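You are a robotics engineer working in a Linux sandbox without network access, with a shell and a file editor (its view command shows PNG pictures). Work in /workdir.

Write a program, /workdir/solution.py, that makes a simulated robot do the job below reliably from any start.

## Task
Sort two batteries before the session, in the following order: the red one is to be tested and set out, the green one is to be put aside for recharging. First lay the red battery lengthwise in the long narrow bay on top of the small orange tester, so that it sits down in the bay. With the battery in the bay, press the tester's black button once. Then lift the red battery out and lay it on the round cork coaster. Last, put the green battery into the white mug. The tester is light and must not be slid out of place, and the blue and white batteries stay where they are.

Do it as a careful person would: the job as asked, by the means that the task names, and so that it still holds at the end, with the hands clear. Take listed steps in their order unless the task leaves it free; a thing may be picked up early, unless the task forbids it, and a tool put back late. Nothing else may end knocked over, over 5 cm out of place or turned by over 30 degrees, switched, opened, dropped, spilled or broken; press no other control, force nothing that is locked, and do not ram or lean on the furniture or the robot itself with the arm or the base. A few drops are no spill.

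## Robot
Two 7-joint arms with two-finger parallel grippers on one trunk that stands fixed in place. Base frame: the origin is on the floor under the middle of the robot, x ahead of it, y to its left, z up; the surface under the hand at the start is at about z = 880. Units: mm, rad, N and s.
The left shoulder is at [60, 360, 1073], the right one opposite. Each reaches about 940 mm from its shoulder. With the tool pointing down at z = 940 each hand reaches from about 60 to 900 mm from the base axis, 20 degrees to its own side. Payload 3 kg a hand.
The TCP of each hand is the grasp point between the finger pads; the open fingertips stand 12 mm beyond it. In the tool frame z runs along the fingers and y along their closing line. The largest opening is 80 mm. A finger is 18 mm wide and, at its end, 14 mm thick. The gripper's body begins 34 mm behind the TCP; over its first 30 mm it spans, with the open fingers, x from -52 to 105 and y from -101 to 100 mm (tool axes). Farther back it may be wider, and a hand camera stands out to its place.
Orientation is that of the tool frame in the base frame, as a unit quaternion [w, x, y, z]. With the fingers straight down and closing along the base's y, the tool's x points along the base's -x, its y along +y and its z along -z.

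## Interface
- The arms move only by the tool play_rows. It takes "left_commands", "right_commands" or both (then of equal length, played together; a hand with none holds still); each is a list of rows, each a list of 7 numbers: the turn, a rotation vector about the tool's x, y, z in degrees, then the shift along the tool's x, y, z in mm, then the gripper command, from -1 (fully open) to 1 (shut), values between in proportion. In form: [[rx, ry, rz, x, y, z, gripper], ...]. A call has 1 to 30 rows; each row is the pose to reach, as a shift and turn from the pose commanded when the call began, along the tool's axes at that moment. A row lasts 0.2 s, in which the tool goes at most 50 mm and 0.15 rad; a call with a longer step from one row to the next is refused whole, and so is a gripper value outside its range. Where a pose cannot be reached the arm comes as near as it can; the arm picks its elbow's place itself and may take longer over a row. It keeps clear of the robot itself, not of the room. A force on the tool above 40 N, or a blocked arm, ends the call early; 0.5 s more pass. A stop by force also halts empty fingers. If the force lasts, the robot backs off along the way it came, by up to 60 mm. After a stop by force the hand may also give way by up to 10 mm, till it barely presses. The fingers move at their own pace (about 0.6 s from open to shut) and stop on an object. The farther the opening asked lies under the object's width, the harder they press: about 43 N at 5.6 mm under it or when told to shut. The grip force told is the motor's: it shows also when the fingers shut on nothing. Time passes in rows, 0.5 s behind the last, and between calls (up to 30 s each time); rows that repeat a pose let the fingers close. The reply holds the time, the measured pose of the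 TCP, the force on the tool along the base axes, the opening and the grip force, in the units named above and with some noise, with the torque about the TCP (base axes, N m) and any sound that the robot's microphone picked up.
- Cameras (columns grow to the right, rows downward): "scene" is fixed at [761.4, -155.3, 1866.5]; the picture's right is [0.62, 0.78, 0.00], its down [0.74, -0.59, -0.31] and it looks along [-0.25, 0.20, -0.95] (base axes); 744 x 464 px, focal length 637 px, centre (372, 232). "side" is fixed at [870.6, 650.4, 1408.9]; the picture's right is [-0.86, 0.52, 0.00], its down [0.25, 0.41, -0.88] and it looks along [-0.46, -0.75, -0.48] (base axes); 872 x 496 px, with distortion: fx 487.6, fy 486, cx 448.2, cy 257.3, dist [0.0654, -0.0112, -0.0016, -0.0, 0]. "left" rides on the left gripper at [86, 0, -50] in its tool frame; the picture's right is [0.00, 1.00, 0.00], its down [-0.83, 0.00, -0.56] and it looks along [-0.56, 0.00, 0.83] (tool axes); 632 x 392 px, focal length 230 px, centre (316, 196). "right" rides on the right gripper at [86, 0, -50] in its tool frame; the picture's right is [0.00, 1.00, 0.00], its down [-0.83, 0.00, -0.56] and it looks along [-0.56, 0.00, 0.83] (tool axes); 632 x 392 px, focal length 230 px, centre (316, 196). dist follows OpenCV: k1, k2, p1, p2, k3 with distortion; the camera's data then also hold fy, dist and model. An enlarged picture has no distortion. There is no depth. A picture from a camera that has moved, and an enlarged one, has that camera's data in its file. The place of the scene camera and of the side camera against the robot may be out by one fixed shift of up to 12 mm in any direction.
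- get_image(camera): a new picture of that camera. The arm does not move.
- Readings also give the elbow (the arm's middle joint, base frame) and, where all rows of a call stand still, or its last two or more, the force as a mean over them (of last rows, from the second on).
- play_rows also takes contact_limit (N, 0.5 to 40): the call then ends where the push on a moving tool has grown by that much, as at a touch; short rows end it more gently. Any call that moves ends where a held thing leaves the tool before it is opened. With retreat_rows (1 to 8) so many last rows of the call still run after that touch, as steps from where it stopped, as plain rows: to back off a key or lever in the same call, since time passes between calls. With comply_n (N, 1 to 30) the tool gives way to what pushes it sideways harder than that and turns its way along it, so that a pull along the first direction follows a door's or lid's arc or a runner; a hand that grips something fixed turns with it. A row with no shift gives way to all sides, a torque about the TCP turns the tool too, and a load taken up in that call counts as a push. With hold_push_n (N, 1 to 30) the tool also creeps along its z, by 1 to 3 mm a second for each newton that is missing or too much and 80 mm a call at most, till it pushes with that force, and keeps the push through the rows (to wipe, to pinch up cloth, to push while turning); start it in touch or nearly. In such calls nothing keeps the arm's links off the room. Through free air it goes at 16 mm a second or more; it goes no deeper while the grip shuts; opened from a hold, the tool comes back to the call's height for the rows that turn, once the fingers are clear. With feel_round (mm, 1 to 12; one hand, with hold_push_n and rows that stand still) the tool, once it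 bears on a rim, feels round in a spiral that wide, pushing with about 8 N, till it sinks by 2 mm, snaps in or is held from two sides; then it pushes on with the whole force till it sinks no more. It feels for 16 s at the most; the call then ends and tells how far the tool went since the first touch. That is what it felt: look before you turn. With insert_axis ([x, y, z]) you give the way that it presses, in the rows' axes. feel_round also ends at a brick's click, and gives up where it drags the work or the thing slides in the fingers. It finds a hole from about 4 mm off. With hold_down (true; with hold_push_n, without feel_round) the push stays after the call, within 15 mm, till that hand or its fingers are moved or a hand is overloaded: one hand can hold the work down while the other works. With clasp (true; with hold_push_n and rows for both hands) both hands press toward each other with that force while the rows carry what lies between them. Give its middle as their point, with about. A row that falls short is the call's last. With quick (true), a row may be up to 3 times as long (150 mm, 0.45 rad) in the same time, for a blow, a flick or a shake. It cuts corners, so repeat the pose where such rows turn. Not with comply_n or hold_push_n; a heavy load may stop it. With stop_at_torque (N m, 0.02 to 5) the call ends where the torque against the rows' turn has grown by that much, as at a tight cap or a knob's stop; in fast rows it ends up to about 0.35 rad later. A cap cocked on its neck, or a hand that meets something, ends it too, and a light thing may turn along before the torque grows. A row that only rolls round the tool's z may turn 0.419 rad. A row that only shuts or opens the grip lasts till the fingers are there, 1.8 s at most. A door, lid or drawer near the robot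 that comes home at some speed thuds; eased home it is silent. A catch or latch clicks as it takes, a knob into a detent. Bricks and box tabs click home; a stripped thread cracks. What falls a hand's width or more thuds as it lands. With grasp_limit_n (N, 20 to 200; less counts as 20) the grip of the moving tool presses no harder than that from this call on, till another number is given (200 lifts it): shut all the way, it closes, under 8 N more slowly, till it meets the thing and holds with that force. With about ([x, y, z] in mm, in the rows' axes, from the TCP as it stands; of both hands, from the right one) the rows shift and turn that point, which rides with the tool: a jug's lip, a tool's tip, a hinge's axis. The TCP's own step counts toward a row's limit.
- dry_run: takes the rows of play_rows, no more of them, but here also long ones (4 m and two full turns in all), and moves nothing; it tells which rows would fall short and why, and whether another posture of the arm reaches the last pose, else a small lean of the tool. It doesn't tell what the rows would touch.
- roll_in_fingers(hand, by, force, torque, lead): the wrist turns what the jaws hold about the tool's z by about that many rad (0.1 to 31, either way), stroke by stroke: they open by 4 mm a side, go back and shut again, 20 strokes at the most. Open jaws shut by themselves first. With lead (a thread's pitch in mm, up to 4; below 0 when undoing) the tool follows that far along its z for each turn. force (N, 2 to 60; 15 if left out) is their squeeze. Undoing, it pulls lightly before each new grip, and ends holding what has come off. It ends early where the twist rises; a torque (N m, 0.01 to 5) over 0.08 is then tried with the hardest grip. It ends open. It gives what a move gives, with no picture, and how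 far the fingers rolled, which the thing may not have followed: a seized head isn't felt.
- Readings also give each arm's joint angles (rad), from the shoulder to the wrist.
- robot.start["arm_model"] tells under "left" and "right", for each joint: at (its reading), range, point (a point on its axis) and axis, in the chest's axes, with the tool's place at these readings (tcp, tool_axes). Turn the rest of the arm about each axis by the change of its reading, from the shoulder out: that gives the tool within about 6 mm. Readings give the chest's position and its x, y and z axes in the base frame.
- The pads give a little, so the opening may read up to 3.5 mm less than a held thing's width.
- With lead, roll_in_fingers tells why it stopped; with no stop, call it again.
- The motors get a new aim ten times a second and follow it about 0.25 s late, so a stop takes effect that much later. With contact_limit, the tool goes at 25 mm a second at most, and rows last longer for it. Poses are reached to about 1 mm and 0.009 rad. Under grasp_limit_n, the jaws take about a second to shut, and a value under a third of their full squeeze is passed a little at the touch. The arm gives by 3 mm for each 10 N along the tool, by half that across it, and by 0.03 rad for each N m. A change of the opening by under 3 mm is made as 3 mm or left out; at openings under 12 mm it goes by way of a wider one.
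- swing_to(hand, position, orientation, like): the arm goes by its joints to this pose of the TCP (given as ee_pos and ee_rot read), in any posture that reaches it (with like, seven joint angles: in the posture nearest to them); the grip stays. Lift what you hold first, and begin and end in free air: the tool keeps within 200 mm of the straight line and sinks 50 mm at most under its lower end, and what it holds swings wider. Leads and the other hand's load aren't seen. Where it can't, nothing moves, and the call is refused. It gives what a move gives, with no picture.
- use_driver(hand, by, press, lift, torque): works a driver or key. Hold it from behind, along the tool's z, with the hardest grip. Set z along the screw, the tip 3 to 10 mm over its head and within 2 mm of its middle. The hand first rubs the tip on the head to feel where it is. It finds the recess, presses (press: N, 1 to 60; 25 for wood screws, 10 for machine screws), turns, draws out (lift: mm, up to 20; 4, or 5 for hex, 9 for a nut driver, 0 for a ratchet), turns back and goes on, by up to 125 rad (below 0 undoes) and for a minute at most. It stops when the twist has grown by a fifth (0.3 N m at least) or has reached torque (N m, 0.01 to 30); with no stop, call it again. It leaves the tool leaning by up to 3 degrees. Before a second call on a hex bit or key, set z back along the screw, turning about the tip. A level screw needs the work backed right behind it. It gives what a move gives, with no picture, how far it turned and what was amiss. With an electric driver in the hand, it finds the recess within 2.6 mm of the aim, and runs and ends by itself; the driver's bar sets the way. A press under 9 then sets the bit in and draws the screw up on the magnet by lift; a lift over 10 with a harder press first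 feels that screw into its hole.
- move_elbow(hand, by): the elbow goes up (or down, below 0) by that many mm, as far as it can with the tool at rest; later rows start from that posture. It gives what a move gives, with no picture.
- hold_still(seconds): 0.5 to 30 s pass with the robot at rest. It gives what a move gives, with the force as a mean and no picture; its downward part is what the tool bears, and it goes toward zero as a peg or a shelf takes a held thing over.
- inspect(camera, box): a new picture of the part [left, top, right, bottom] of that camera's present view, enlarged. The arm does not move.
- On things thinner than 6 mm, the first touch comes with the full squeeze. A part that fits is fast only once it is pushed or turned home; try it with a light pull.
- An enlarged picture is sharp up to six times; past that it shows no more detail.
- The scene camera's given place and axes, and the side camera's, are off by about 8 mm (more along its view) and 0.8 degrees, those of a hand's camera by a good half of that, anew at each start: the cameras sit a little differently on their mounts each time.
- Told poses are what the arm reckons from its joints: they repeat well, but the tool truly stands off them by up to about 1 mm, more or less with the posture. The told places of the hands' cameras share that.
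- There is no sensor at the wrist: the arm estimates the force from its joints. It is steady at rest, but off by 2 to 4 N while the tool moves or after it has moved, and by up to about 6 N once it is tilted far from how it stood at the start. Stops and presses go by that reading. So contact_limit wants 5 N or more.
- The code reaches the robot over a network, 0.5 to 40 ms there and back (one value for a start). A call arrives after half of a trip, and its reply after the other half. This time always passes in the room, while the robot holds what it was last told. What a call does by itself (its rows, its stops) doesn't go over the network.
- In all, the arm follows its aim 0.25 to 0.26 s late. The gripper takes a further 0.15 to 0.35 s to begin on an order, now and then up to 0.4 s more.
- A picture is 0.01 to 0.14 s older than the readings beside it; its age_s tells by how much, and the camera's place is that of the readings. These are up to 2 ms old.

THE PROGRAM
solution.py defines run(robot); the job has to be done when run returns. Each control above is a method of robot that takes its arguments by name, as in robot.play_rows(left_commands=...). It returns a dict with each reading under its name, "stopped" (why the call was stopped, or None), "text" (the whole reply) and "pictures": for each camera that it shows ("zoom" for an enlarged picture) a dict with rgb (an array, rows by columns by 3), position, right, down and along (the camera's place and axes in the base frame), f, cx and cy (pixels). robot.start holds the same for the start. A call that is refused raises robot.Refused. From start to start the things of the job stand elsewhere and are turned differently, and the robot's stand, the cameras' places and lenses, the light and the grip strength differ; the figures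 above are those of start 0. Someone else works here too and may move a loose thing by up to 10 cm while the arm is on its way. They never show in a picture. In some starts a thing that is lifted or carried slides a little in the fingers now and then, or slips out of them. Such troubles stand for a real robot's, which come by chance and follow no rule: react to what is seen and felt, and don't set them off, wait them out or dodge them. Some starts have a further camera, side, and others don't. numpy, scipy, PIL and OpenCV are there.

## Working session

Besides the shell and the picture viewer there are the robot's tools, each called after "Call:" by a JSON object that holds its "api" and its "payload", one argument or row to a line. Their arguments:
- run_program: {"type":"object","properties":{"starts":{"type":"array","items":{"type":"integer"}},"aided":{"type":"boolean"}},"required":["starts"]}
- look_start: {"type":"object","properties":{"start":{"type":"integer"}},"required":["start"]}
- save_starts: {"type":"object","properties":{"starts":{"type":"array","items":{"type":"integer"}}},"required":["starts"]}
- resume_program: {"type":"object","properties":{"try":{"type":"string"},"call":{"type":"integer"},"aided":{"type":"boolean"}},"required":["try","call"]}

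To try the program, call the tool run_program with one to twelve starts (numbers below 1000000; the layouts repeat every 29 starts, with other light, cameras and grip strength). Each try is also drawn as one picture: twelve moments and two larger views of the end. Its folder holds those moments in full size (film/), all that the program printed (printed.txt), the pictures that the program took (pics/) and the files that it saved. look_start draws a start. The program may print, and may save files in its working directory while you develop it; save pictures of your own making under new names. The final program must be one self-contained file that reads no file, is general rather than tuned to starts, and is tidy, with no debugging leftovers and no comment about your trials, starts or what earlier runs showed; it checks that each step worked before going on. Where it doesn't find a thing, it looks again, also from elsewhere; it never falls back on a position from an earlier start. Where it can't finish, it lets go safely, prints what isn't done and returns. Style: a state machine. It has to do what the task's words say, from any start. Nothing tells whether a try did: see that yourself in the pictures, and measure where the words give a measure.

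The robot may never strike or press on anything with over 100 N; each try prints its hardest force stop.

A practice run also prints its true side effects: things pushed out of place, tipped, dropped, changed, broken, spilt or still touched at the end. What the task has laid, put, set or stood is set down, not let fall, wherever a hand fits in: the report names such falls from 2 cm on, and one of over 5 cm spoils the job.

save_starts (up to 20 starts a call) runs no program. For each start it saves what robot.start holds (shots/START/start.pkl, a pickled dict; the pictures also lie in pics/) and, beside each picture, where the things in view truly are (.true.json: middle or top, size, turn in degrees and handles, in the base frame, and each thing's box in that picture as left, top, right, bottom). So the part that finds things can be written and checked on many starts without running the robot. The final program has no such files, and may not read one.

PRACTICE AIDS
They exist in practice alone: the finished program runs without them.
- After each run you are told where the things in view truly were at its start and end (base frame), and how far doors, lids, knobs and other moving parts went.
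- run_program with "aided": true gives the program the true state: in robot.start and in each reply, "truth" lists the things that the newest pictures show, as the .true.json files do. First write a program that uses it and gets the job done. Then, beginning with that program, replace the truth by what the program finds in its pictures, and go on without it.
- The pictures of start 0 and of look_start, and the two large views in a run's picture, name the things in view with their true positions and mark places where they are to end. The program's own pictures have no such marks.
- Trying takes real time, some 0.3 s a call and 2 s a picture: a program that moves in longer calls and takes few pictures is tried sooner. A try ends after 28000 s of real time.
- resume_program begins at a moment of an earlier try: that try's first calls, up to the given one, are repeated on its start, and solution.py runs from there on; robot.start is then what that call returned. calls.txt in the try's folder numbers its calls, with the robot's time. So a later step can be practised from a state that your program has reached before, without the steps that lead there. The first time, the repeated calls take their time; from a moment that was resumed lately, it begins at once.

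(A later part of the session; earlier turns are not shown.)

Call:
{"api": "run_program", "payload": {
  "starts": [1,2,3,4,5,8,9,13],
  "aided": true
}}

```text
start 1: the program ran to its end; ended at 71 s after 61 calls; force stops 0; side effects: none; picture: runs/006_start1/film.png
truly, at the start (base frame, mm): rechargeable battery middle [749.0, 31.0, 887.0], turned 156.0 degrees; battery tester's bay top [630.0, 148.0, 896.0], turned -90.0 degrees; battery test button middle [614.0, 102.0, 906.0], slid to -0.0 (shut 0.0, open 2.0); coaster middle [705.0, 260.0, 883.0], turned -163.0 degrees; rechargeable battery middle [526.0, -266.0, 887.0], turned -37.0 degrees; mug middle [693.0, -300.0, 927.0], turned 50.0 degrees; recorder power switch middle [840.0, -256.0, 923.0], slid to 0.0 (shut 0.0, open 12.0); recorder's grey button middle [853.0, -187.0, 920.0], slid to -0.0 (shut 0.0, open 2.0); recorder's red button middle [858.0, -142.0, 920.0], slid to -0.0 (shut 0.0, open 2.0); battery tester middle [630.0, 118.0, 892.0], turned -90.0 degrees; memory card middle [829.0, -356.0, 902.0], turned -76.0 degrees; desk recorder middle [904.0, -203.0, 899.0], turned -96.0 degrees
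truly, at the end (base frame, mm): rechargeable battery middle [749.0, 31.0, 887.0], turned 156.0 degrees; battery tester's bay top [630.0, 148.0, 896.0], turned -90.0 degrees; battery test button middle [614.0, 102.0, 906.0], slid to -0.0 (shut 0.0, open 2.0); coaster middle [705.0, 260.0, 883.0], turned -163.0 degrees; rechargeable battery middle [526.0, -266.0, 887.0], turned -37.0 degrees; mug middle [693.0, -300.0, 927.0], turned 50.0 degrees
truly, parts that move: battery test button slides from 0 (shut) to 2 (open) mm: -0 at the start, -0 to -0 on the way, -0 at the end; recorder power switch slides from 0 (shut) to 12 (open) mm: 0 at the start, 0 to 0 on the way, 0 at the end; recorder's grey button slides from 0 (shut) to 2 (open) mm: -0 at the start, -0 to -0 on the way, -0 at the end; recorder's red button slides from 0 (shut) to 2 (open) mm: -0 at the start, -0 to -0 on the way, -0 at the end; tempo knob turns from 0 (shut) to 270 (open) degrees: -0 at the start, -0 to -0 on the way, -0 at the end; metronome switch slides from 0 (shut) to 12 (open) mm: 0 at the start, 0 to 0 on the way, 0 at the end
.0 None []
move left t 15.6 err [-0.2  0.5 -0.2] [0.    0.002 0.002] F [0.2, -0.7, 1.4] w 79.6 0.1 None []
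move left t 19.2 err [ 0.3  0.7 -0.3] [0.0014 0.0042 0.002 ] F [0.4, -0.6, 0.2] w 79.6 0.1 None []
move left t 21.7 err [-0.3  0.5 -0.4] [ 0.0014  0.0025 -0.0012] F [0.5, -1.8, 0.6] w 79.6 0.2 None []
move left t 24.3 err [ 0.2  0.1 -0.4] [ 0.0014  0.0042 -0.0036] F [-1.2, 1.8, 1.9] w 79.6 0.0 None []
move left t 27.2 err [ 0.   0.3 -0.7] [0.0003 0.002  0.0009] F [-0.3, -0.9, 2.3] w 79.6 0.1 None []
move left t 28.4 err [-0.2  0.4 -0.6] [0.004 0.004 0.004] F [0.5, 0.4, 1.1] w 79.6 0.1 None []
move left t 30.7 err [-0.5  0.7  0.8] [0.002 0.    0.   ] F [0.0, -0.4, -0.8] w 79.6 0.0 None []
move left t 32.6 err [-0.3  0.4  0.9] [0. 0. 0.] F [-0.1, 0.2, -0.2] w 79.6 0.1 None []
move left t 35.0 err [0.1 0.  0.7] [-0.002 -0.004  0.   ] F [0.1, -1.1, 0.8] w 79.6 0.1 None []
move right t 37.9 err [0.  0.  0.1] [-0.002 -0.002  0.002] F [-0.7, -0.9, -0.6] w 80.0 0.0 None []
move right t 39.3 err [-0.3 -0.3  0.3] [-0.002 -0.002  0.002] F [-0.2, -0.9, -1.0] w 80.0 0.0 None []
move right t 41.2 err [-0.3 -0.3  0.3] [-0.002 -0.002  0.002] F [-0.1, -0.9, -0.9] w 50.0 0.2 None []
move right t 43.0 err [-0.3 -0.3  0.3] [-0.002 -0.002  0.002] F [-0.2, -1.0, -1.0] w 14.1 0.0 None []
move right t 45.1 err [-0.3 -0.3  0.3] [-0.002 -0.002  0.002] F [-0.2, -0.9, -0.9] w 79.6 0.0 None []
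move right t 47.4 err [0.2 0.6 0. ] [0.0009 0.0018 0.0022] F [0.8, -0.8, -1.9] w 79.6 0.1 None []
move right t 49.8 err [0.3 0.5 0. ] [-0.004  0.002 -0.002] F [-0.3, -0.6, -1.8] w 79.6 0.0 None []
move right t 53.4 err [ 0.2 -0.1  0.5] [-0.     -0.0028  0.0036] F [0.2, 0.4, -0.5] w 79.6 0.1 None []
move right t 55.9 err [0.5 0.1 0. ] [-0.0063 -0.0003 -0.0013] F [1.0, -0.5, -0.5] w 79.6 0.1 None []
move right t 58.5 err [0.2 0.2 0.1] [-0.0028  0.     -0.002 ] F [1.0, 0.1, 0.3] w 79.6 0.1 None []
move right t 61.4 err [0.4 0.  0.5] [ 0.0062 -0.0011  0.001 ] F [1.4, -0.5, -0.5] w 79.6 0.0 None []
move right t 62.6 err [ 0.1  0.1 -0.5] [-0.002 -0.002 -0.006] F [-0.4, -0.7, -1.8] w 79.6 0.0 None []
move right t 65.5 err [-0.2 -0.1  0.4] [-0.002 -0.002 -0.002] F [0.9, -0.2, -1.0] w 79.6 0.1 None []
move right t 67.5 err [ 0.2 -0.4 -0.3] [-0.004  0.    -0.002] F [0.9, -1.2, -0.8] w 79.6 0.1 None []
move right t 68.8 err [ 0.1 -0.8  0.4] [-0.002  0.    -0.002] F [1.7, -0.4, -0.2] w 79.6 0.1 None []
move right t 71.0 err [ 0.4  0.1 -0.4] [-0.002 -0.004 -0.002] F [0.8, -1.0, -1.8] w 79.6 0.2 None []

start 2: the program ran to its end; ended at 70 s after 61 calls; force stops 0; side effects: none; picture: runs/006_start2/film.png
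truly, at the start (base frame, mm): rechargeable battery middle [625.0, 213.0, 887.0], turned -3.0 degrees; battery tester's bay top [581.0, 60.0, 896.0], turned -90.0 degrees; battery test button middle [565.0, 14.0, 906.0], slid to -0.0 (shut 0.0, open 2.0); coaster middle [625.0, 431.0, 883.0], turned 161.0 degrees; rechargeable battery middle [526.0, -205.0, 887.0], turned 159.0 degrees; mug middle [734.0, -235.0, 927.0], turned -125.0 degrees; battery tester middle [581.0, 30.0, 892.0], turned -90.0 degrees; crumpled lyric sheet middle [799.0, 320.0, 902.0], turned 0.0 degrees
truly, at the end (base frame, mm): rechargeable battery middle [625.0, 213.0, 887.0], turned -3.0 degrees; battery tester's bay top [581.0, 60.0, 896.0], turned -90.0 degrees; battery test button middle [565.0, 14.0, 906.0], slid to -0.0 (shut 0.0, open 2.0); coaster middle [625.0, 431.0, 883.0], turned 161.0 degrees; rechargeable battery middle [526.0, -205.0, 887.0], turned 159.0 degrees; mug middle [693.0, -275.0, 927.0], turned -124.0 degrees; elbow mat middle [538.0, 708.0, 883.0], turned 0.0 degrees; c eight piano key middle [337.0, 621.0, 813.0], turned to -0.0 degrees (shut 0.0, open 3.0); b seven piano key middle [316.0, 611.0, 813.0], turned to -0.0 degrees (shut 0.0, open 3.0); a seven piano key middle [291.0, 610.0, 813.0], turned to -0.0 degrees (shut 0.0, open 3.0)
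truly, parts that move: battery test button slides from 0 (shut) to 2 (open) mm: -0 at the start, -0 to -0 on the way, -0 at the end; tempo knob turns from 0 (shut) to 270 (open) degrees: -0 at the start, -0 to -0 on the way, -0 at the end; metronome switch slides from 0 (shut) to 12 (open) mm: 0 at the start, 0 to 0 on the way, 0 at the end; recorder's red button slides from 0 (shut) to 2 (open) mm: -0 at the start, -0 to -0 on the way, -0 at the end; recorder's grey button slides from 0 (shut) to 2 (open) mm: -0 at the start, -0 to -0 on the way, -0 at the end; recorder power switch slides from 0 (shut) to 12 (open) mm: 0 at the start, 0 to 0 on the way, 0 at the end; c eight piano key turns from 0 (shut) to 3 (open) degrees: -0 at the start, -0 to -0 on the way, -0 at the end; b seven piano key turns from 0 (shut) to 3 (open) degrees: -0 at the start, -0 to -0 on the way, -0 at the end
 [ 0.3 -0.1 -0.6] [0.0018 0.0009 0.0023] F [-0.6, -1.0, 1.4] w 79.9 0.0 None []
move left t 15.8 err [ 0.4 -0.1 -0.2] [0.002 0.002 0.   ] F [0.9, 0.0, 0.8] w 79.9 0.0 None []
move left t 19.3 err [ 0.1 -0.5  0.2] [ 0.0042 -0.0014  0.0049] F [1.5, -0.3, 1.9] w 79.9 0.0 None []
move left t 21.9 err [ 0.2 -0.7  0.4] [ 0.0019  0.0005 -0.0012] F [1.2, -1.3, 0.6] w 79.9 0.1 None []
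move left t 24.5 err [0.4 0.1 0.3] [-0.0014 -0.0014  0.002 ] F [1.6, -1.5, 0.9] w 79.9 0.0 None []
move left t 27.5 err [0.1 0.4 0. ] [-0.0006 -0.004  -0.001 ] F [1.8, 0.8, 2.8] w 79.9 0.1 None []
move left t 28.6 err [ 0.  -0.1  0.2] [ 0.002 -0.006  0.   ] F [1.1, -0.9, 1.4] w 79.9 0.0 None []
move left t 30.4 err [0.1 0.3 0.6] [ 0.    -0.006 -0.004] F [0.9, -0.3, -0.3] w 79.9 0.0 None []
move left t 32.5 err [-0.2  0.4  0.2] [ 0.    -0.006 -0.004] F [0.5, -1.4, 1.2] w 79.9 0.0 None []
move left t 34.3 err [-0.3 -0.3 -0.4] [ 0.    -0.006  0.002] F [1.7, 0.2, 0.4] w 79.9 0.1 None []
move right t 37.3 err [ 0.  -0.2  0.1] [0. 0. 0.] F [0.0, 2.0, 0.2] w 80.1 0.1 None []
move right t 38.6 err [ 0.1  0.  -0.3] [0. 0. 0.] F [-0.6, 1.3, 1.5] w 80.1 0.0 None []
move right t 40.4 err [ 0.1  0.  -0.3] [0. 0. 0.] F [-0.8, 1.3, 1.3] w 49.9 0.0 None []
move right t 42.2 err [ 0.1  0.  -0.3] [0. 0. 0.] F [-0.6, 1.2, 1.5] w 14.1 0.0 None []
move right t 44.2 err [ 0.1  0.  -0.3] [0. 0. 0.] F [-0.8, 1.3, 1.5] w 79.6 0.0 None []
move right t 46.5 err [ 0.6 -0.4 -0.4] [0.     0.     0.0022] F [2.8, 0.0, -0.9] w 79.6 0.0 None []
move right t 48.9 err [0.3 0.1 0.1] [0. 0. 0.] F [0.8, 1.0, 0.7] w 79.6 0.1 None []
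move right t 52.5 err [0.2 0.5 0.3] [-0.0014 -0.0014  0.0008] F [-1.4, -1.5, 1.2] w 79.6 0.0 None []
move right t 55.0 err [0.2 0.6 0.3] [ 0.0003 -0.0063  0.0012] F [-1.4, -1.0, 0.7] w 79.6 0.2 None []
move right t 57.6 err [ 0.7 -0.2  0.1] [-0.0028  0.      0.0036] F [0.2, -0.1, 1.4] w 79.6 0.1 None []
move right t 60.6 err [ 0.6 -0.1  0.6] [-0.0003  0.002   0.001 ] F [0.7, -1.3, 0.9] w 79.6 0.0 None []
move right t 61.8 err [ 0.5 -0.1  0.1] [ 0.004 -0.004 -0.006] F [0.6, -0.6, 1.1] w 79.6 0.1 None []
move right t 63.9 err [ 0.  -0.1 -0.2] [ 0.002 -0.002 -0.002] F [2.6, 0.0, 0.8] w 79.6 0.1 None []
move right t 66.1 err [-0.7 -0.3 -0.5] [ 0.     0.    -0.002] F [-0.4, -0.5, 0.3] w 79.6 0.1 None []
move right t 67.6 err [ 0.3 -1.1 -0.5] [ 0.    -0.002 -0.002] F [0.7, 0.9, 0.8] w 79.6 0.1 None []
move right t 70.3 err [-0.6 -0.1 -0.3] [ 0.002 -0.006  0.   ] F [0.4, -0.6, -0.8] w 79.6 0.2 None []

start 3: the program ran to its end; ended at 70 s after 61 calls; force stops 0; side effects: none; picture: runs/006_start3/film.png
truly, at the start (base frame, mm): rechargeable battery middle [661.0, 82.0, 887.0], turned 137.0 degrees; battery tester's bay top [630.0, 19.0, 896.0], turned -90.0 degrees; battery test button middle [614.0, -27.0, 906.0], slid to -0.0 (shut 0.0, open 2.0); coaster middle [658.0, 233.0, 883.0], turned -70.0 degrees; rechargeable battery middle [532.0, -258.0, 887.0], turned 175.0 degrees; mug middle [739.0, -274.0, 927.0], turned -10.0 degrees; recorder power switch middle [840.0, -306.0, 923.0], slid to 0.0 (shut 0.0, open 12.0); battery tester middle [630.0, -11.0, 892.0], turned -90.0 degrees; recorder's grey button middle [853.0, -237.0, 920.0], slid to -0.0 (shut 0.0, open 2.0)
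truly, at the end (base frame, mm): rechargeable battery middle [661.0, 82.0, 887.0], turned 137.0 degrees; battery tester's bay top [630.0, 19.0, 896.0], turned -90.0 degrees; battery test button middle [614.0, -27.0, 906.0], slid to -0.0 (shut 0.0, open 2.0); coaster middle [658.0, 233.0, 883.0], turned -70.0 degrees; rechargeable battery middle [532.0, -258.0, 887.0], turned 175.0 degrees; mug middle [739.0, -274.0, 927.0], turned -10.0 degrees; elbow mat middle [538.0, 708.0, 883.0], turned 0.0 degrees; c eight piano key middle [337.0, 621.0, 813.0], turned to -0.0 degrees (shut 0.0, open 3.0)
truly, parts that move: battery test button slides from 0 (shut) to 2 (open) mm: -0 at the start, -0 to -0 on the way, -0 at the end; recorder power switch slides from 0 (shut) to 12 (open) mm: 0 at the start, 0 to 0 on the way, 0 at the end; recorder's grey button slides from 0 (shut) to 2 (open) mm: -0 at the start, -0 to -0 on the way, -0 at the end; tempo knob turns from 0 (shut) to 270 (open) degrees: -0 at the start, -0 to -0 on the way, -0 at the end; metronome switch slides from 0 (shut) to 12 (open) mm: 0 at the start, 0 to 0 on the way, 0 at the end; recorder's red button slides from 0 (shut) to 2 (open) mm: -0 at the start, -0 to -0 on the way, -0 at the end; c eight piano key turns from 0 (shut) to 3 (open) degrees: -0 at the start, -0 to -0 on the way, -0 at the end
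t t 15.6 err [0.3 0.3 0.3] [-0.002  0.     0.   ] F [-0.8, -0.1, -0.6] w 79.9 0.0 None []
move left t 19.1 err [0.2 0.2 0.2] [ 0.     -0.0028  0.002 ] F [-0.1, -0.1, 0.4] w 79.9 0.0 None []
move left t 21.7 err [-0.3 -0.3 -0.2] [-0.0014 -0.0025  0.0013] F [0.5, 0.3, -0.4] w 79.9 0.0 None []
move left t 24.3 err [ 0.  -0.1  0.4] [0.    0.    0.002] F [-0.4, 1.3, -0.4] w 79.9 0.1 None []
move left t 27.3 err [-0.3 -0.1  0.4] [-0.004   0.0006  0.0009] F [-0.3, 1.0, 1.4] w 79.9 0.1 None []
move left t 28.6 err [-0.2  0.2  0.1] [ 0.002 -0.002 -0.002] F [-0.1, -0.1, 0.6] w 79.9 0.1 None []
move left t 30.0 err [-0.3 -0.5  0.5] [ 0.    -0.002 -0.002] F [0.8, 0.4, -0.2] w 79.9 0.1 None []
move left t 31.7 err [-0.3  0.4  0.4] [ 0.002 -0.002 -0.002] F [0.8, -0.2, 0.6] w 79.9 0.0 None []
move left t 34.1 err [-0.1  0.2 -0.2] [-0.002 -0.006 -0.004] F [0.4, -0.4, -0.1] w 79.9 0.1 None []
move right t 37.0 err [0.  0.7 0.6] [ 0.    -0.002  0.   ] F [-0.4, -0.7, 0.4] w 79.9 0.0 None []
move right t 38.4 err [-0.1  0.4  0.6] [ 0.002 -0.002  0.   ] F [-0.3, -0.9, 0.4] w 79.9 0.1 None []
move right t 40.2 err [-0.1  0.4  0.5] [ 0.002 -0.002  0.   ] F [-0.4, -0.9, 0.5] w 50.0 0.1 None []
move right t 42.0 err [-0.1  0.4  0.5] [ 0.002 -0.002  0.   ] F [-0.4, -0.8, 0.5] w 14.1 0.1 None []
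move right t 43.9 err [-0.1  0.4  0.5] [ 0.002 -0.002  0.   ] F [-0.4, -0.8, 0.5] w 79.5 0.0 None []
move right t 46.3 err [-0.1  0.2  0. ] [ 0.0018 -0.0009 -0.0005] F [-1.1, -1.4, 0.5] w 79.5 0.0 None []
move right t 48.7 err [-0.4  0.7  0. ] [ 0.    -0.002  0.002] F [0.2, -0.7, -0.3] w 79.5 0.0 None []
move right t 52.3 err [-0.6  0.6  0.4] [-0.0014 -0.0042  0.0022] F [-0.4, -1.4, -0.5] w 79.5 0.0 None []
move right t 54.9 err [-0.1  0.6  0.5] [-0.0005 -0.0019 -0.0032] F [0.7, -1.1, 0.9] w 79.5 0.1 None []
move right t 57.4 err [0.  0.8 0.2] [ 0.0014  0.0042 -0.002 ] F [0.5, -0.2, 1.5] w 79.5 0.1 None []
move right t 60.4 err [-0.4  0.8  0. ] [ 0.0043 -0.0014  0.001 ] F [0.0, -0.7, -0.6] w 79.5 0.1 None []
move right t 61.6 err [-0.3  0.3 -0.1] [0.004 0.004 0.002] F [0.0, -0.4, -1.2] w 79.5 0.1 None []
move right t 63.7 err [-0.2  0.4  0.3] [0.004 0.    0.002] F [0.2, 0.0, -0.4] w 79.5 0.1 None []
move right t 65.8 err [ 0.   0.7 -0.3] [0.004 0.004 0.002] F [-0.8, -0.8, 0.7] w 79.5 0.1 None []
move right t 67.2 err [-0.4  0.5 -0.1] [0.004 0.002 0.002] F [-0.2, -1.6, 1.2] w 79.5 0.0 None []
move right t 69.7 err [-0.9  0.1 -0.4] [ 0.004 -0.002  0.002] F [0.1, -1.1, -0.3] w 79.5 0.1 None []

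start 4: the program ran to its end; ended at 71 s after 61 calls; force stops 0; side effects: none; picture: runs/006_start4/film.png
truly, at the start (base frame, mm): rechargeable battery middle [552.0, 299.0, 887.0], turned -178.0 degrees; battery tester's bay top [577.0, 60.0, 896.0], turned -90.0 degrees; battery test button middle [561.0, 14.0, 906.0], slid to -0.0 (shut 0.0, open 2.0); coaster middle [762.0, 162.0, 883.0], turned -88.0 degrees; rechargeable battery middle [502.0, -327.0, 887.0], turned -141.0 degrees; mug middle [586.0, -494.0, 927.0], turned -88.0 degrees; battery tester middle [577.0, 30.0, 892.0], turned -90.0 degrees
truly, at the end (base frame, mm): rechargeable battery middle [552.0, 299.0, 887.0], turned -178.0 degrees; battery tester's bay top [577.0, 60.0, 896.0], turned -90.0 degrees; battery test button middle [561.0, 14.0, 906.0], slid to -0.0 (shut 0.0, open 2.0); coaster middle [762.0, 162.0, 883.0], turned -88.0 degrees; rechargeable battery middle [502.0, -327.0, 887.0], turned -141.0 degrees; mug middle [586.0, -494.0, 927.0], turned -88.0 degrees; elbow mat middle [538.0, 708.0, 883.0], turned 0.0 degrees; c eight piano key middle [337.0, 621.0, 813.0], turned to -0.0 degrees (shut 0.0, open 3.0); b seven piano key middle [316.0, 611.0, 813.0], turned to -0.0 degrees (shut 0.0, open 3.0); a seven piano key middle [291.0, 610.0, 813.0], turned to -0.0 degrees (shut 0.0, open 3.0)
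truly, parts that move: battery test button slides from 0 (shut) to 2 (open) mm: -0 at the start, -0 to -0 on the way, -0 at the end; tempo knob turns from 0 (shut) to 270 (open) degrees: -0 at the start, -0 to -0 on the way, -0 at the end; metronome switch slides from 0 (shut) to 12 (open) mm: 0 at the start, 0 to 0 on the way, 0 at the end; recorder's red button slides from 0 (shut) to 2 (open) mm: -0 at the start, -0 to -0 on the way, -0 at the end; recorder's grey button slides from 0 (shut) to 2 (open) mm: -0 at the start, -0 to -0 on the way, -0 at the end; recorder power switch slides from 0 (shut) to 12 (open) mm: 0 at the start, 0 to 0 on the way, 0 at the end; c eight piano key turns from 0 (shut) to 3 (open) degrees: -0 at the start, -0 to -0 on the way, -0 at the end; b seven piano key turns from 0 (shut) to 3 (open) degrees: -0 at the start, -0 to -0 on the way, -0 at the end
left t 15.5 err [-0.1 -0.3  0.4] [0.    0.004 0.   ] F [0.0, 0.3, 0.8] w 80.1 0.1 None []
move left t 19.1 err [ 0.2 -0.1 -0.1] [-0.0028 -0.      0.0006] F [0.4, 1.3, 0.7] w 80.1 0.1 None []
move left t 21.6 err [-0.2  0.2 -0.1] [ 0.0005 -0.0019 -0.0031] F [-0.1, 0.6, -0.2] w 80.1 0.1 None []
move left t 24.2 err [-0.1  0.   0. ] [-0.0014  0.0042 -0.0008] F [-0.3, -0.4, 2.5] w 80.1 0.1 None []
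move left t 27.1 err [0.3 0.4 0.1] [ 0.0006  0.004  -0.0033] F [0.9, 0.3, 0.8] w 80.1 0.0 None []
move left t 28.3 err [-0.1  0.1 -0.5] [-0.004 -0.002  0.   ] F [1.0, 1.2, -1.6] w 80.1 0.2 None []
move left t 30.5 err [-0.4  0.1  0.3] [0.    0.    0.004] F [1.8, 0.0, -1.1] w 80.1 0.1 None []
move left t 32.9 err [0.  0.  0.3] [0.    0.    0.002] F [0.9, 1.4, 1.4] w 80.1 0.0 None []
move left t 35.8 err [-0.6 -0.3 -0.1] [-0.002 -0.002  0.002] F [0.8, 1.1, 1.4] w 80.1 0.0 None []
move right t 38.7 err [ 0.5 -0.1  0.3] [ 0.    -0.002 -0.002] F [0.3, 0.3, -2.2] w 80.1 0.0 None []
move right t 40.0 err [0.3 0.  0.1] [ 0.    -0.002 -0.002] F [0.2, -0.3, -2.5] w 80.1 0.1 None []
move right t 41.8 err [0.3 0.  0.1] [ 0.    -0.002 -0.002] F [0.2, -0.3, -2.4] w 50.0 0.1 None []
move right t 43.5 err [ 0.3 -0.1  0.1] [ 0.    -0.002 -0.002] F [0.2, -0.3, -2.4] w 14.0 0.1 None []
move right t 45.7 err [ 0.3 -0.1  0.1] [ 0.    -0.002 -0.002] F [0.1, -0.3, -2.3] w 80.1 0.0 None []
move right t 48.0 err [-0.3  0.2 -0.1] [ 0.0017  0.0036 -0.0005] F [1.0, 0.7, -1.7] w 80.1 0.2 None []
move right t 50.3 err [ 0.5 -0.1  0. ] [-0.002  0.006  0.002] F [0.1, 0.4, -0.8] w 80.1 0.1 None []
move right t 53.9 err [-0.1  0.7 -0.5] [-0.0057  0.0028  0.0022] F [1.1, -0.1, -2.4] w 80.1 0.0 None []
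move right t 56.4 err [ 0.   0.3 -0.1] [-0.0039  0.0011 -0.0013] F [0.5, 0.4, -1.9] w 80.1 0.0 None []
move right t 59.0 err [-0.1  0.3  0.1] [ 0.0014  0.0042 -0.0006] F [0.4, 0.4, -2.6] w 80.1 0.0 None []
move right t 61.9 err [ 0.1  0.  -0.1] [-0.0043  0.0014  0.001 ] F [0.5, -0.7, -1.7] w 80.1 0.0 None []
move right t 63.0 err [-0.8 -0.3 -0.1] [ 0.    -0.002  0.002] F [2.1, 1.2, -3.1] w 80.1 0.0 None []
move right t 65.8 err [-0.3  0.   0. ] [ 0.    -0.002  0.006] F [-0.6, -0.1, -2.4] w 80.1 0.2 None []
move right t 67.8 err [-0.2 -0.1  0. ] [ 0.002  0.    -0.002] F [1.4, -0.9, -2.7] w 80.1 0.0 None []
move right t 69.1 err [-0.   0.5 -0.1] [ 0.     0.    -0.002] F [0.8, -0.2, -1.6] w 80.1 0.0 None []
move right t 70.9 err [ 0.2  0.  -0.9] [ 0.    -0.004 -0.002] F [0.9, -0.4, -2.2] w 80.1 0.0 None []

start 5: the program ran to its end; ended at 69 s after 61 calls; force stops 0; side effects: none; picture: runs/006_start5/film.png
truly, at the start (base frame, mm): rechargeable battery middle [709.0, 79.0, 887.0], turned -29.0 degrees; battery tester's bay top [630.0, -6.0, 896.0], turned -90.0 degrees; battery test button middle [614.0, -52.0, 906.0], slid to -0.0 (shut 0.0, open 2.0); coaster middle [531.0, 182.0, 883.0], turned -73.0 degrees; rechargeable battery middle [585.0, -141.0, 887.0], turned 12.0 degrees; mug middle [657.0, -420.0, 927.0], turned -142.0 degrees; battery tester middle [630.0, -36.0, 892.0], turned -90.0 degrees; crumpled lyric sheet middle [799.0, 320.0, 902.0], turned 0.0 degrees; tempo knob middle [838.0, -7.0, 917.0], turned to -0.0 degrees (shut 0.0, open 270.0); recorder power switch middle [840.0, -306.0, 923.0], slid to 0.0 (shut 0.0, open 12.0); recorder's grey button middle [853.0, -237.0, 920.0], slid to -0.0 (shut 0.0, open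 2.0); recorder's red button middle [858.0, -192.0, 920.0], slid to -0.0 (shut 0.0, open 2.0); metronome middle [850.0, -10.0, 895.0], turned -83.0 degrees; metronome switch middle [836.0, -58.0, 915.0], slid to 0.0 (shut 0.0, open 12.0); memory card middle [829.0, -406.0, 902.0], turned -76.0 degrees; desk recorder middle [904.0, -253.0, 899.0], turned -96.0 degrees
truly, at the end (base frame, mm): rechargeable battery middle [709.0, 79.0, 887.0], turned -29.0 degrees; battery tester's bay top [630.0, -6.0, 896.0], turned -90.0 degrees; battery test button middle [614.0, -52.0, 906.0], slid to -0.0 (shut 0.0, open 2.0); coaster middle [531.0, 182.0, 883.0], turned -73.0 degrees; rechargeable battery middle [585.0, -141.0, 887.0], turned 12.0 degrees; mug middle [657.0, -420.0, 927.0], turned -142.0 degrees; elbow mat middle [538.0, 708.0, 883.0], turned 0.0 degrees; c eight piano key middle [337.0, 621.0, 813.0], turned to -0.0 degrees (shut 0.0, open 3.0); b seven piano key middle [316.0, 611.0, 813.0], turned to -0.0 degrees (shut 0.0, open 3.0); a seven piano key middle [291.0, 610.0, 813.0], turned to -0.0 degrees (shut 0.0, open 3.0)
truly, parts that move: battery test button slides from 0 (shut) to 2 (open) mm: -0 at the start, -0 to -0 on the way, -0 at the end; tempo knob turns from 0 (shut) to 270 (open) degrees: -0 at the start, -0 to -0 on the way, -0 at the end; recorder power switch slides from 0 (shut) to 12 (open) mm: 0 at the start, 0 to 0 on the way, 0 at the end; recorder's grey button slides from 0 (shut) to 2 (open) mm: -0 at the start, -0 to -0 on the way, -0 at the end; recorder's red button slides from 0 (shut) to 2 (open) mm: -0 at the start, -0 to -0 on the way, -0 at the end; metronome switch slides from 0 (shut) to 12 (open) mm: 0 at the start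, 0 to 0 on the way, 0 at the end; lead test button slides from 0 (shut) to 2 (open) mm: -0 at the start, -0 to -0 on the way, -0 at the end; c eight piano key turns from 0 (shut) to 3 (open) degrees: -0 at the start, -0 to -0 on the way, -0 at the end
t t 14.8 err [-0.1 -0.2 -0.1] [ 0.002  0.    -0.002] F [-0.2, 0.7, -1.1] w 79.6 0.0 None []
move left t 18.3 err [ 0.   0.1 -0.3] [0.     0.     0.0006] F [-0.4, 0.3, 0.7] w 79.6 0.1 None []
move left t 20.8 err [-0.5  0.  -0.4] [ 0.      0.     -0.0012] F [0.5, -0.2, -0.5] w 79.6 0.0 None []
move left t 23.3 err [-0.1  0.2 -0.2] [0.0042 0.0014 0.0006] F [-0.1, -0.5, 0.7] w 79.6 0.1 None []
move left t 26.2 err [-0.3  0.5 -0.2] [-0.0003 -0.002   0.0009] F [-0.4, 0.7, 0.1] w 79.6 0.0 None []
move left t 27.4 err [-0.2 -0.1 -0.1] [0.004 0.    0.   ] F [-1.2, -1.0, -1.4] w 79.6 0.1 None []
move left t 28.9 err [-0.1  0.2  0.4] [ 0.004  0.002 -0.002] F [-0.4, 0.0, -0.6] w 79.6 0.1 None []
move left t 30.9 err [-0.1  0.2  0.2] [ 0.004  0.002 -0.002] F [-0.3, 0.4, -1.3] w 79.6 0.0 None []
move left t 33.4 err [-0.4  0.1 -0.1] [ 0.002  0.    -0.002] F [0.0, -0.6, -0.9] w 79.6 0.1 None []
move right t 36.3 err [ 0.   0.3 -0.1] [0.    0.    0.002] F [-1.0, -0.1, -3.3] w 80.0 0.1 None []
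move right t 37.6 err [-0.2 -0.2  0. ] [0.    0.    0.002] F [-0.9, -0.4, -3.0] w 80.0 0.0 None []
move right t 39.5 err [-0.3 -0.3  0.1] [0.    0.    0.002] F [-1.0, -0.4, -3.1] w 50.0 0.1 None []
move right t 41.2 err [-0.3 -0.3  0.1] [0.    0.    0.002] F [-0.9, -0.3, -3.1] w 14.0 0.1 None []
move right t 43.4 err [-0.3 -0.3  0.1] [0.    0.    0.002] F [-0.9, -0.4, -3.0] w 80.0 0.1 None []
move right t 45.7 err [ 0.1  0.3 -0.6] [-0.0035 -0.0027 -0.0023] F [-1.4, 0.0, -2.5] w 80.0 0.0 None []
move right t 48.0 err [ 0.4 -0.2 -0.5] [0.002 0.    0.   ] F [1.5, 0.3, -2.0] w 80.0 0.1 None []
move right t 51.5 err [0.  0.5 0.1] [-0.0042 -0.0014  0.0008] F [-0.2, 0.0, -1.7] w 80.0 0.1 None []
move right t 54.0 err [ 0.   0.3 -0.2] [-0.0019  0.0005 -0.0032] F [-1.3, -0.1, -4.2] w 80.0 0.2 None []
move right t 56.5 err [0.2 0.4 0. ] [-0.0042  0.0042 -0.0006] F [-2.1, -1.4, -2.3] w 80.0 0.0 None []
move right t 59.4 err [0.4 0.2 0.3] [ 0.0003 -0.002  -0.0029] F [-0.5, 1.0, -1.9] w 80.0 0.1 None []
move right t 60.6 err [-0.2  0.1  0.3] [ 0.002  0.004 -0.004] F [-1.1, 1.0, -2.8] w 80.0 0.0 None []
move right t 62.1 err [ 0.1 -0.6 -0.1] [ 0.004  0.002 -0.002] F [0.3, 0.6, -2.1] w 80.0 0.0 None []
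move right t 64.6 err [-0.1  0.2  0.2] [ 0.    -0.002  0.   ] F [0.0, 0.4, -2.4] w 80.0 0.0 None []
move right t 66.0 err [-0.3  0.2 -0.6] [ 0.    -0.002  0.   ] F [-0.2, -0.3, -1.6] w 80.0 0.1 None []
move right t 68.8 err [1.  0.1 0.1] [ 0.    -0.002  0.   ] F [-2.1, 0.5, -2.3] w 80.0 0.1 None []

start 8: the program ran to its end; ended at 70 s after 61 calls; force stops 0; side effects: none; picture: runs/006_start8/film.png
truly, at the start (base frame, mm): rechargeable battery middle [768.0, 180.0, 887.0], turned -163.0 degrees; battery tester's bay top [649.0, 60.0, 896.0], turned -90.0 degrees; battery test button middle [633.0, 14.0, 906.0], slid to -0.0 (shut 0.0, open 2.0); coaster middle [677.0, 335.0, 883.0], turned -26.0 degrees; rechargeable battery middle [551.0, -208.0, 887.0], turned -76.0 degrees; mug middle [737.0, -378.0, 927.0], turned -67.0 degrees; battery tester middle [649.0, 30.0, 892.0], turned -90.0 degrees
truly, at the end (base frame, mm): rechargeable battery middle [768.0, 180.0, 887.0], turned -163.0 degrees; battery tester's bay top [649.0, 60.0, 896.0], turned -90.0 degrees; battery test button middle [633.0, 14.0, 906.0], slid to -0.0 (shut 0.0, open 2.0); coaster middle [677.0, 335.0, 883.0], turned -26.0 degrees; rechargeable battery middle [551.0, -208.0, 887.0], turned -76.0 degrees; mug middle [697.0, -450.0, 927.0], turned -70.0 degrees; b seven piano key middle [366.0, 611.0, 813.0], turned to -0.0 degrees (shut 0.0, open 3.0); c eight piano key middle [387.0, 621.0, 813.0], turned to -0.0 degrees (shut 0.0, open 3.0); elbow mat middle [588.0, 708.0, 883.0], turned 0.0 degrees
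truly, parts that move: battery test button slides from 0 (shut) to 2 (open) mm: -0 at the start, -0 to -0 on the way, -0 at the end; tempo knob turns from 0 (shut) to 270 (open) degrees: -0 at the start, -0 to -0 on the way, -0 at the end; metronome switch slides from 0 (shut) to 12 (open) mm: 0 at the start, 0 to 0 on the way, 0 at the end; recorder's red button slides from 0 (shut) to 2 (open) mm: -0 at the start, -0 to -0 on the way, -0 at the end; recorder's grey button slides from 0 (shut) to 2 (open) mm: -0 at the start, -0 to -0 on the way, -0 at the end; recorder power switch slides from 0 (shut) to 12 (open) mm: 0 at the start, 0 to 0 on the way, 0 at the end; b seven piano key turns from 0 (shut) to 3 (open) degrees: -0 at the start, -0 to -0 on the way, -0 at the end; c eight piano key turns from 0 (shut) to 3 (open) degrees: -0 at the start, -0 to -0 on the way, -0 at the end
ne []
move left t 15.9 err [-0.6 -0.4  0.2] [0. 0. 0.] F [-1.3, -0.2, -1.2] w 80.0 0.1 None []
move left t 19.5 err [-0.2 -0.4  0.2] [-0.0014  0.0014 -0.0008] F [-0.3, 0.7, -0.6] w 80.0 0.0 None []
move left t 22.1 err [-0.1 -0.6 -0.4] [-0.0014 -0.0025  0.0032] F [-0.2, 0.3, -1.0] w 80.0 0.0 None []
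move left t 24.6 err [ 0.2 -0.2 -0.4] [-0.0014  0.0014 -0.0008] F [-1.6, -0.1, -0.2] w 80.0 0.1 None []
move left t 27.6 err [-0.5  0.   0.4] [-0.002   0.0003 -0.001 ] F [-1.1, -1.6, -1.0] w 80.0 0.0 None []
move left t 28.8 err [-0.6 -0.8  0.1] [-0.002  0.002  0.002] F [0.4, 0.1, -0.9] w 80.0 0.1 None []
move left t 30.5 err [-0.2  0.5  0.1] [-0.004  0.     0.   ] F [-0.6, 1.0, -1.6] w 80.0 0.1 None []
move left t 32.3 err [-0.5  0.4 -0.1] [-0.004 -0.002  0.   ] F [-0.2, 0.2, -0.5] w 80.0 0.1 None []
move left t 34.5 err [-0.8 -0.3 -0.4] [-0.004 -0.004  0.   ] F [0.0, -0.4, -0.5] w 80.0 0.0 None []
move right t 37.4 err [ 0.3 -0.1  0.3] [0.    0.002 0.   ] F [-2.1, 0.2, 0.3] w 80.0 0.2 None []
move right t 38.8 err [0.3 0.  0.1] [0.    0.002 0.   ] F [-2.1, 0.0, 0.2] w 80.0 0.0 None []
move right t 40.6 err [0.3 0.  0.1] [0.    0.002 0.   ] F [-2.1, 0.0, 0.2] w 50.0 0.0 None []
move right t 42.4 err [0.3 0.  0.1] [0.    0.002 0.   ] F [-2.1, 0.0, 0.4] w 14.0 0.0 None []
move right t 44.5 err [0.3 0.  0.1] [0.    0.002 0.   ] F [-2.0, 0.0, 0.1] w 80.0 0.1 None []
move right t 46.9 err [0.3 0.5 0.2] [ 0.0009  0.0018 -0.0005] F [-1.2, -2.0, 0.4] w 80.0 0.1 None []
move right t 49.2 err [-0.3  0.3  0.5] [-0.002  0.002 -0.002] F [-0.6, -0.4, 1.2] w 80.0 0.1 None []
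move right t 52.8 err [-0.2  0.4  0.2] [-0.0014 -0.0042  0.0008] F [0.4, 0.0, 0.3] w 80.0 0.0 None []
move right t 55.4 err [ 0.   0.1 -0.3] [-0.0005 -0.0019  0.0012] F [0.1, 0.3, -0.6] w 80.0 0.1 None []
move right t 58.0 err [-0.2  0.1  0.2] [-0.0014  0.0014 -0.002 ] F [-0.5, -0.9, 0.8] w 80.0 0.1 None []
move right t 61.0 err [ 0.2 -0.1  0.5] [ 0.0003 -0.002  -0.0029] F [-1.1, -0.3, 0.8] w 80.0 0.0 None []
move right t 62.1 err [-0.5  0.2 -0.3] [ 0.002 -0.004  0.002] F [-1.7, -0.3, -0.8] w 80.0 0.1 None []
move right t 64.4 err [ 0.  -0.2 -0.2] [ 0.002 -0.006  0.004] F [-1.0, -0.1, 0.3] w 80.0 0.0 None []
move right t 66.6 err [-0.6 -0.1 -0.3] [ 0.002 -0.004  0.004] F [-1.1, 0.9, 1.0] w 80.0 0.1 None []
move right t 68.0 err [ 0.  -0.2 -0.3] [ 0.002 -0.004  0.004] F [-0.4, -0.3, 0.2] w 80.0 0.1 None []
move right t 70.4 err [-1.1  0.7 -0.7] [ 0.002 -0.008  0.004] F [-0.1, 1.5, 0.5] w 80.0 0.1 None []

start 9: the program ran to its end; ended at 69 s after 61 calls; force stops 0; side effects: none; picture: runs/006_start9/film.png
truly, at the start (base frame, mm): rechargeable battery middle [707.0, 166.0, 887.0], turned -23.0 degrees; battery tester's bay top [630.0, -2.0, 896.0], turned -90.0 degrees; battery test button middle [614.0, -48.0, 906.0], slid to -0.0 (shut 0.0, open 2.0); coaster middle [685.0, 281.0, 883.0], turned -175.0 degrees; rechargeable battery middle [624.0, -402.0, 887.0], turned -22.0 degrees; mug middle [591.0, -254.0, 927.0], turned 2.0 degrees; crumpled lyric sheet middle [799.0, 320.0, 902.0], turned 0.0 degrees
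truly, at the end (base frame, mm): rechargeable battery middle [707.0, 166.0, 887.0], turned -23.0 degrees; battery tester's bay top [630.0, -2.0, 896.0], turned -90.0 degrees; battery test button middle [614.0, -48.0, 906.0], slid to -0.0 (shut 0.0, open 2.0); coaster middle [685.0, 281.0, 883.0], turned -175.0 degrees; rechargeable battery middle [624.0, -402.0, 887.0], turned -22.0 degrees; mug middle [591.0, -254.0, 927.0], turned 2.0 degrees; elbow mat middle [538.0, 708.0, 883.0], turned 0.0 degrees; c eight piano key middle [337.0, 621.0, 813.0], turned to -0.0 degrees (shut 0.0, open 3.0); b seven piano key middle [316.0, 611.0, 813.0], turned to -0.0 degrees (shut 0.0, open 3.0); a seven piano key middle [291.0, 610.0, 813.0], turned to -0.0 degrees (shut 0.0, open 3.0)
truly, parts that move: battery test button slides from 0 (shut) to 2 (open) mm: -0 at the start, -0 to -0 on the way, -0 at the end; tempo knob turns from 0 (shut) to 270 (open) degrees: -0 at the start, -0 to -0 on the way, -0 at the end; metronome switch slides from 0 (shut) to 12 (open) mm: 0 at the start, 0 to 0 on the way, 0 at the end; recorder's red button slides from 0 (shut) to 2 (open) mm: -0 at the start, -0 to -0 on the way, -0 at the end; recorder's grey button slides from 0 (shut) to 2 (open) mm: -0 at the start, -0 to -0 on the way, -0 at the end; recorder power switch slides from 0 (shut) to 12 (open) mm: 0 at the start, 0 to 0 on the way, 0 at the end; c eight piano key turns from 0 (shut) to 3 (open) degrees: -0 at the start, -0 to -0 on the way, -0 at the end; b seven piano key turns from 0 (shut) to 3 (open) degrees: -0 at the start, -0 to -0 on the way, -0 at the end
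 [-0.4 -0.1 -0.1] [0.    0.004 0.002] F [-0.7, -0.6, -1.2] w 79.9 0.1 None []
move left t 18.8 err [-0.1  0.5 -0.1] [-0.0028 -0.     -0.0036] F [0.3, -0.1, -2.9] w 79.9 0.0 None []
move left t 21.4 err [-0.2 -0.1  0.2] [ 0.0011 -0.0039 -0.0012] F [0.1, -2.2, -2.0] w 79.9 0.0 None []
move left t 23.9 err [-0.2  0.6 -0.2] [-0.      0.0028  0.002 ] F [0.1, 1.3, -1.3] w 79.9 0.1 None []
move left t 26.8 err [0.  0.6 0.2] [-0.0017  0.0023 -0.0033] F [-1.4, 0.4, -0.8] w 79.9 0.1 None []
move left t 28.0 err [-0.3  0.7  0.2] [ 0.004 -0.004  0.002] F [-2.2, 2.3, -0.8] w 79.9 0.1 None []
move left t 30.0 err [-0.2  0.4  0.2] [0.004 0.    0.   ] F [-0.1, 0.7, -3.5] w 79.9 0.1 None []
move left t 31.4 err [-0.1  0.4  0.2] [0.004 0.    0.   ] F [-1.4, 1.7, -2.9] w 79.9 0.1 None []
move left t 33.7 err [-0.6  0.6  0. ] [ 0.002 -0.002  0.   ] F [0.1, -0.5, -2.2] w 79.9 0.0 None []
move right t 36.7 err [0.3 0.  0.1] [ 0.004 -0.002 -0.002] F [-2.7, 0.2, -0.9] w 79.9 0.1 None []
move right t 38.0 err [ 0.  -0.3  0.2] [ 0.004 -0.002 -0.002] F [-2.9, 0.2, -0.9] w 79.9 0.0 None []
move right t 39.7 err [ 0.1 -0.2  0.2] [ 0.004 -0.002 -0.002] F [-2.7, 0.3, -0.9] w 50.0 0.0 None []
move right t 41.5 err [ 0.1 -0.2  0.2] [ 0.004 -0.002 -0.002] F [-2.8, 0.2, -0.9] w 14.0 0.0 None []
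move right t 43.8 err [ 0.1 -0.2  0.2] [ 0.004 -0.002 -0.002] F [-2.9, 0.3, -1.0] w 79.9 0.1 None []
move right t 46.1 err [0.8 0.2 0. ] [-0.0018  0.0009  0.0022] F [-1.6, -0.1, -0.7] w 79.9 0.0 None []
move right t 48.5 err [0.5 0.  0. ] [-0.004  0.    -0.004] F [-1.6, 0.1, -0.9] w 79.9 0.0 None []
move right t 52.0 err [ 0.2 -0.4 -0.3] [ 0.0014 -0.0014 -0.002 ] F [-0.8, 0.9, -1.8] w 79.9 0.1 None []
move right t 54.5 err [ 0.7  0.  -0.2] [-0.0033  0.003  -0.0013] F [-1.7, 0.3, -0.8] w 79.9 0.0 None []
move right t 57.1 err [0.  0.2 0.4] [-0.     -0.0057  0.0008] F [-1.6, 0.2, -0.1] w 79.9 0.0 None []
move right t 60.0 err [ 0.4  0.1 -0.1] [ 0.0006 -0.004  -0.0009] F [-0.9, 0.1, -1.0] w 79.9 0.0 None []
move right t 61.2 err [-0.4  0.3  0.3] [-0.002  0.    -0.006] F [-2.8, 0.4, -1.8] w 79.9 0.1 None []
move right t 64.0 err [-0.5  0.   0.1] [-0.004  0.002 -0.002] F [-1.6, 0.5, -1.8] w 79.9 0.2 None []
move right t 65.8 err [-0.5  0.6 -0.1] [-0.004  0.    -0.004] F [-1.6, -0.2, 0.4] w 79.9 0.0 None []
move right t 67.2 err [ 0.1 -0.5  0.1] [-0.004  0.002 -0.002] F [-2.7, 1.1, -1.2] w 79.9 0.0 None []
move right t 69.3 err [-0.7 -0.1  0.5] [-0.002 -0.002 -0.002] F [-1.5, 1.3, -1.2] w 79.9 0.0 None []

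start 13: the program ran to its end; ended at 70 s after 61 calls; force stops 0; side effects: none; picture: runs/006_start13/film.png
truly, at the start (base frame, mm): rechargeable battery middle [662.0, 295.0, 887.0], turned 76.0 degrees; battery tester's bay top [630.0, -1.0, 896.0], turned -90.0 degrees; battery test button middle [614.0, -47.0, 906.0], slid to -0.0 (shut 0.0, open 2.0); coaster middle [526.0, 305.0, 883.0], turned -10.0 degrees; rechargeable battery middle [530.0, -225.0, 887.0], turned -33.0 degrees; mug middle [695.0, -312.0, 927.0], turned 133.0 degrees; battery tester middle [630.0, -31.0, 892.0], turned -90.0 degrees; recorder power switch middle [840.0, -306.0, 923.0], slid to 0.0 (shut 0.0, open 12.0); recorder's grey button middle [853.0, -237.0, 920.0], slid to -0.0 (shut 0.0, open 2.0)
truly, at the end (base frame, mm): rechargeable battery middle [662.0, 295.0, 887.0], turned 76.0 degrees; battery tester's bay top [630.0, -1.0, 896.0], turned -90.0 degrees; battery test button middle [614.0, -47.0, 906.0], slid to -0.0 (shut 0.0, open 2.0); coaster middle [526.0, 305.0, 883.0], turned -10.0 degrees; rechargeable battery middle [530.0, -225.0, 887.0], turned -33.0 degrees; mug middle [695.0, -312.0, 927.0], turned 133.0 degrees; elbow mat middle [538.0, 708.0, 883.0], turned 0.0 degrees; c eight piano key middle [337.0, 621.0, 813.0], turned to -0.0 degrees (shut 0.0, open 3.0); b seven piano key middle [316.0, 611.0, 813.0], turned to -0.0 degrees (shut 0.0, open 3.0); a seven piano key middle [291.0, 610.0, 813.0], turned to -0.0 degrees (shut 0.0, open 3.0)
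truly, parts that move: battery test button slides from 0 (shut) to 2 (open) mm: -0 at the start, -0 to -0 on the way, -0 at the end; recorder power switch slides from 0 (shut) to 12 (open) mm: 0 at the start, 0 to 0 on the way, 0 at the end; recorder's grey button slides from 0 (shut) to 2 (open) mm: -0 at the start, -0 to -0 on the way, -0 at the end; tempo knob turns from 0 (shut) to 270 (open) degrees: -0 at the start, -0 to -0 on the way, -0 at the end; metronome switch slides from 0 (shut) to 12 (open) mm: 0 at the start, 0 to 0 on the way, 0 at the end; recorder's red button slides from 0 (shut) to 2 (open) mm: -0 at the start, -0 to -0 on the way, -0 at the end; c eight piano key turns from 0 (shut) to 3 (open) degrees: -0 at the start, -0 to -0 on the way, -0 at the end; b seven piano key turns from 0 (shut) to 3 (open) degrees: -0 at the start, -0 to -0 on the way, -0 at the end
 [-0.0036 -0.0017 -0.0022] F [0.3, -0.5, 0.2] w 79.7 0.1 None []
move left t 15.7 err [-0.4  0.2  0.2] [-0.004  0.    -0.002] F [0.5, -1.1, 0.5] w 79.7 0.0 None []
move left t 19.2 err [-0.3 -0.2  0.3] [0.0028 0.     0.002 ] F [0.2, -1.5, 1.1] w 79.7 0.0 None []
move left t 21.8 err [ 0.3 -0.1  0.2] [ 0.0005 -0.0019  0.0013] F [-0.3, -1.1, 2.0] w 79.7 0.1 None []
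move left t 24.3 err [ 0.4 -0.1  0.1] [0.0057 0.     0.0006] F [0.9, -1.0, 1.3] w 79.7 0.1 None []
move left t 27.3 err [-0.1 -0.1  0.5] [-0.0003 -0.002   0.0009] F [0.1, -0.1, 0.5] w 79.7 0.0 None []
move left t 28.5 err [-0.6  0.2  0.1] [ 0.    -0.002  0.004] F [0.4, 0.1, -0.3] w 79.7 0.0 None []
move left t 31.0 err [-0.7  0.2 -0.1] [-0.002 -0.002  0.   ] F [0.7, -1.1, -0.2] w 79.7 0.1 None []
move left t 32.6 err [-0.6 -0.1  0. ] [ 0.    -0.004  0.   ] F [1.1, 0.0, -0.1] w 79.7 0.0 None []
move left t 34.7 err [-1.   0.6  0.4] [-0.002 -0.004  0.   ] F [0.2, -0.5, -0.1] w 79.7 0.0 None []
move right t 37.6 err [ 0.3 -0.1 -0.2] [0. 0. 0.] F [1.0, -0.3, 0.5] w 80.0 0.0 None []
move right t 39.0 err [ 0.2 -0.1 -0.2] [0. 0. 0.] F [1.0, -0.3, 0.7] w 80.0 0.1 None []
move right t 40.8 err [ 0.2 -0.1 -0.2] [0. 0. 0.] F [1.1, -0.3, 0.6] w 49.9 0.1 None []
move right t 42.7 err [ 0.2 -0.1 -0.2] [0. 0. 0.] F [1.0, -0.3, 0.7] w 14.1 0.0 None []
move right t 44.9 err [ 0.2 -0.1 -0.2] [0. 0. 0.] F [1.1, -0.4, 0.6] w 79.7 0.1 None []
move right t 47.2 err [0.2 0.4 0.3] [-0.0001  0.0045  0.0022] F [2.0, 0.6, 0.4] w 79.7 0.0 None []
move right t 49.6 err [-0.3  0.   0. ] [ 0.     0.    -0.002] F [2.0, -0.3, -0.2] w 79.7 0.0 None []
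move right t 53.1 err [0.1 0.2 0.1] [-0.0014 -0.0014  0.0008] F [1.0, 0.1, -0.6] w 79.7 0.0 None []
move right t 55.7 err [0.1 0.3 0. ] [0.0005 0.0019 0.0051] F [0.6, -1.0, -0.2] w 79.7 0.1 None []
move right t 58.3 err [-0.1  0.1 -0.2] [0.0014 0.0042 0.0036] F [0.5, -0.1, 2.5] w 79.7 0.0 None []
move right t 61.2 err [-0.1  0.1  0. ] [ 0.0006 -0.004  -0.0009] F [0.2, 0.5, 1.3] w 79.7 0.0 None []
move right t 62.4 err [-0.1 -0.5 -0.1] [ 0.004  0.    -0.004] F [1.4, -2.3, -0.9] w 79.7 0.0 None []
move right t 64.5 err [-0.5 -0.1 -0.1] [0.004 0.    0.   ] F [1.9, -0.8, 0.1] w 79.7 0.0 None []
move right t 66.7 err [ 0.3 -0.6 -0.2] [0.004 0.002 0.   ] F [0.8, -0.4, -1.0] w 79.7 0.0 None []
move right t 68.1 err [ 0.2  0.2 -0.2] [0.004 0.002 0.   ] F [1.8, -0.7, -2.8] w 79.7 0.2 None []
move right t 70.5 err [-0.3  0.  -1. ] [ 0.006 -0.004  0.   ] F [2.0, -0.2, -0.5] w 79.7 0.1 None []
```

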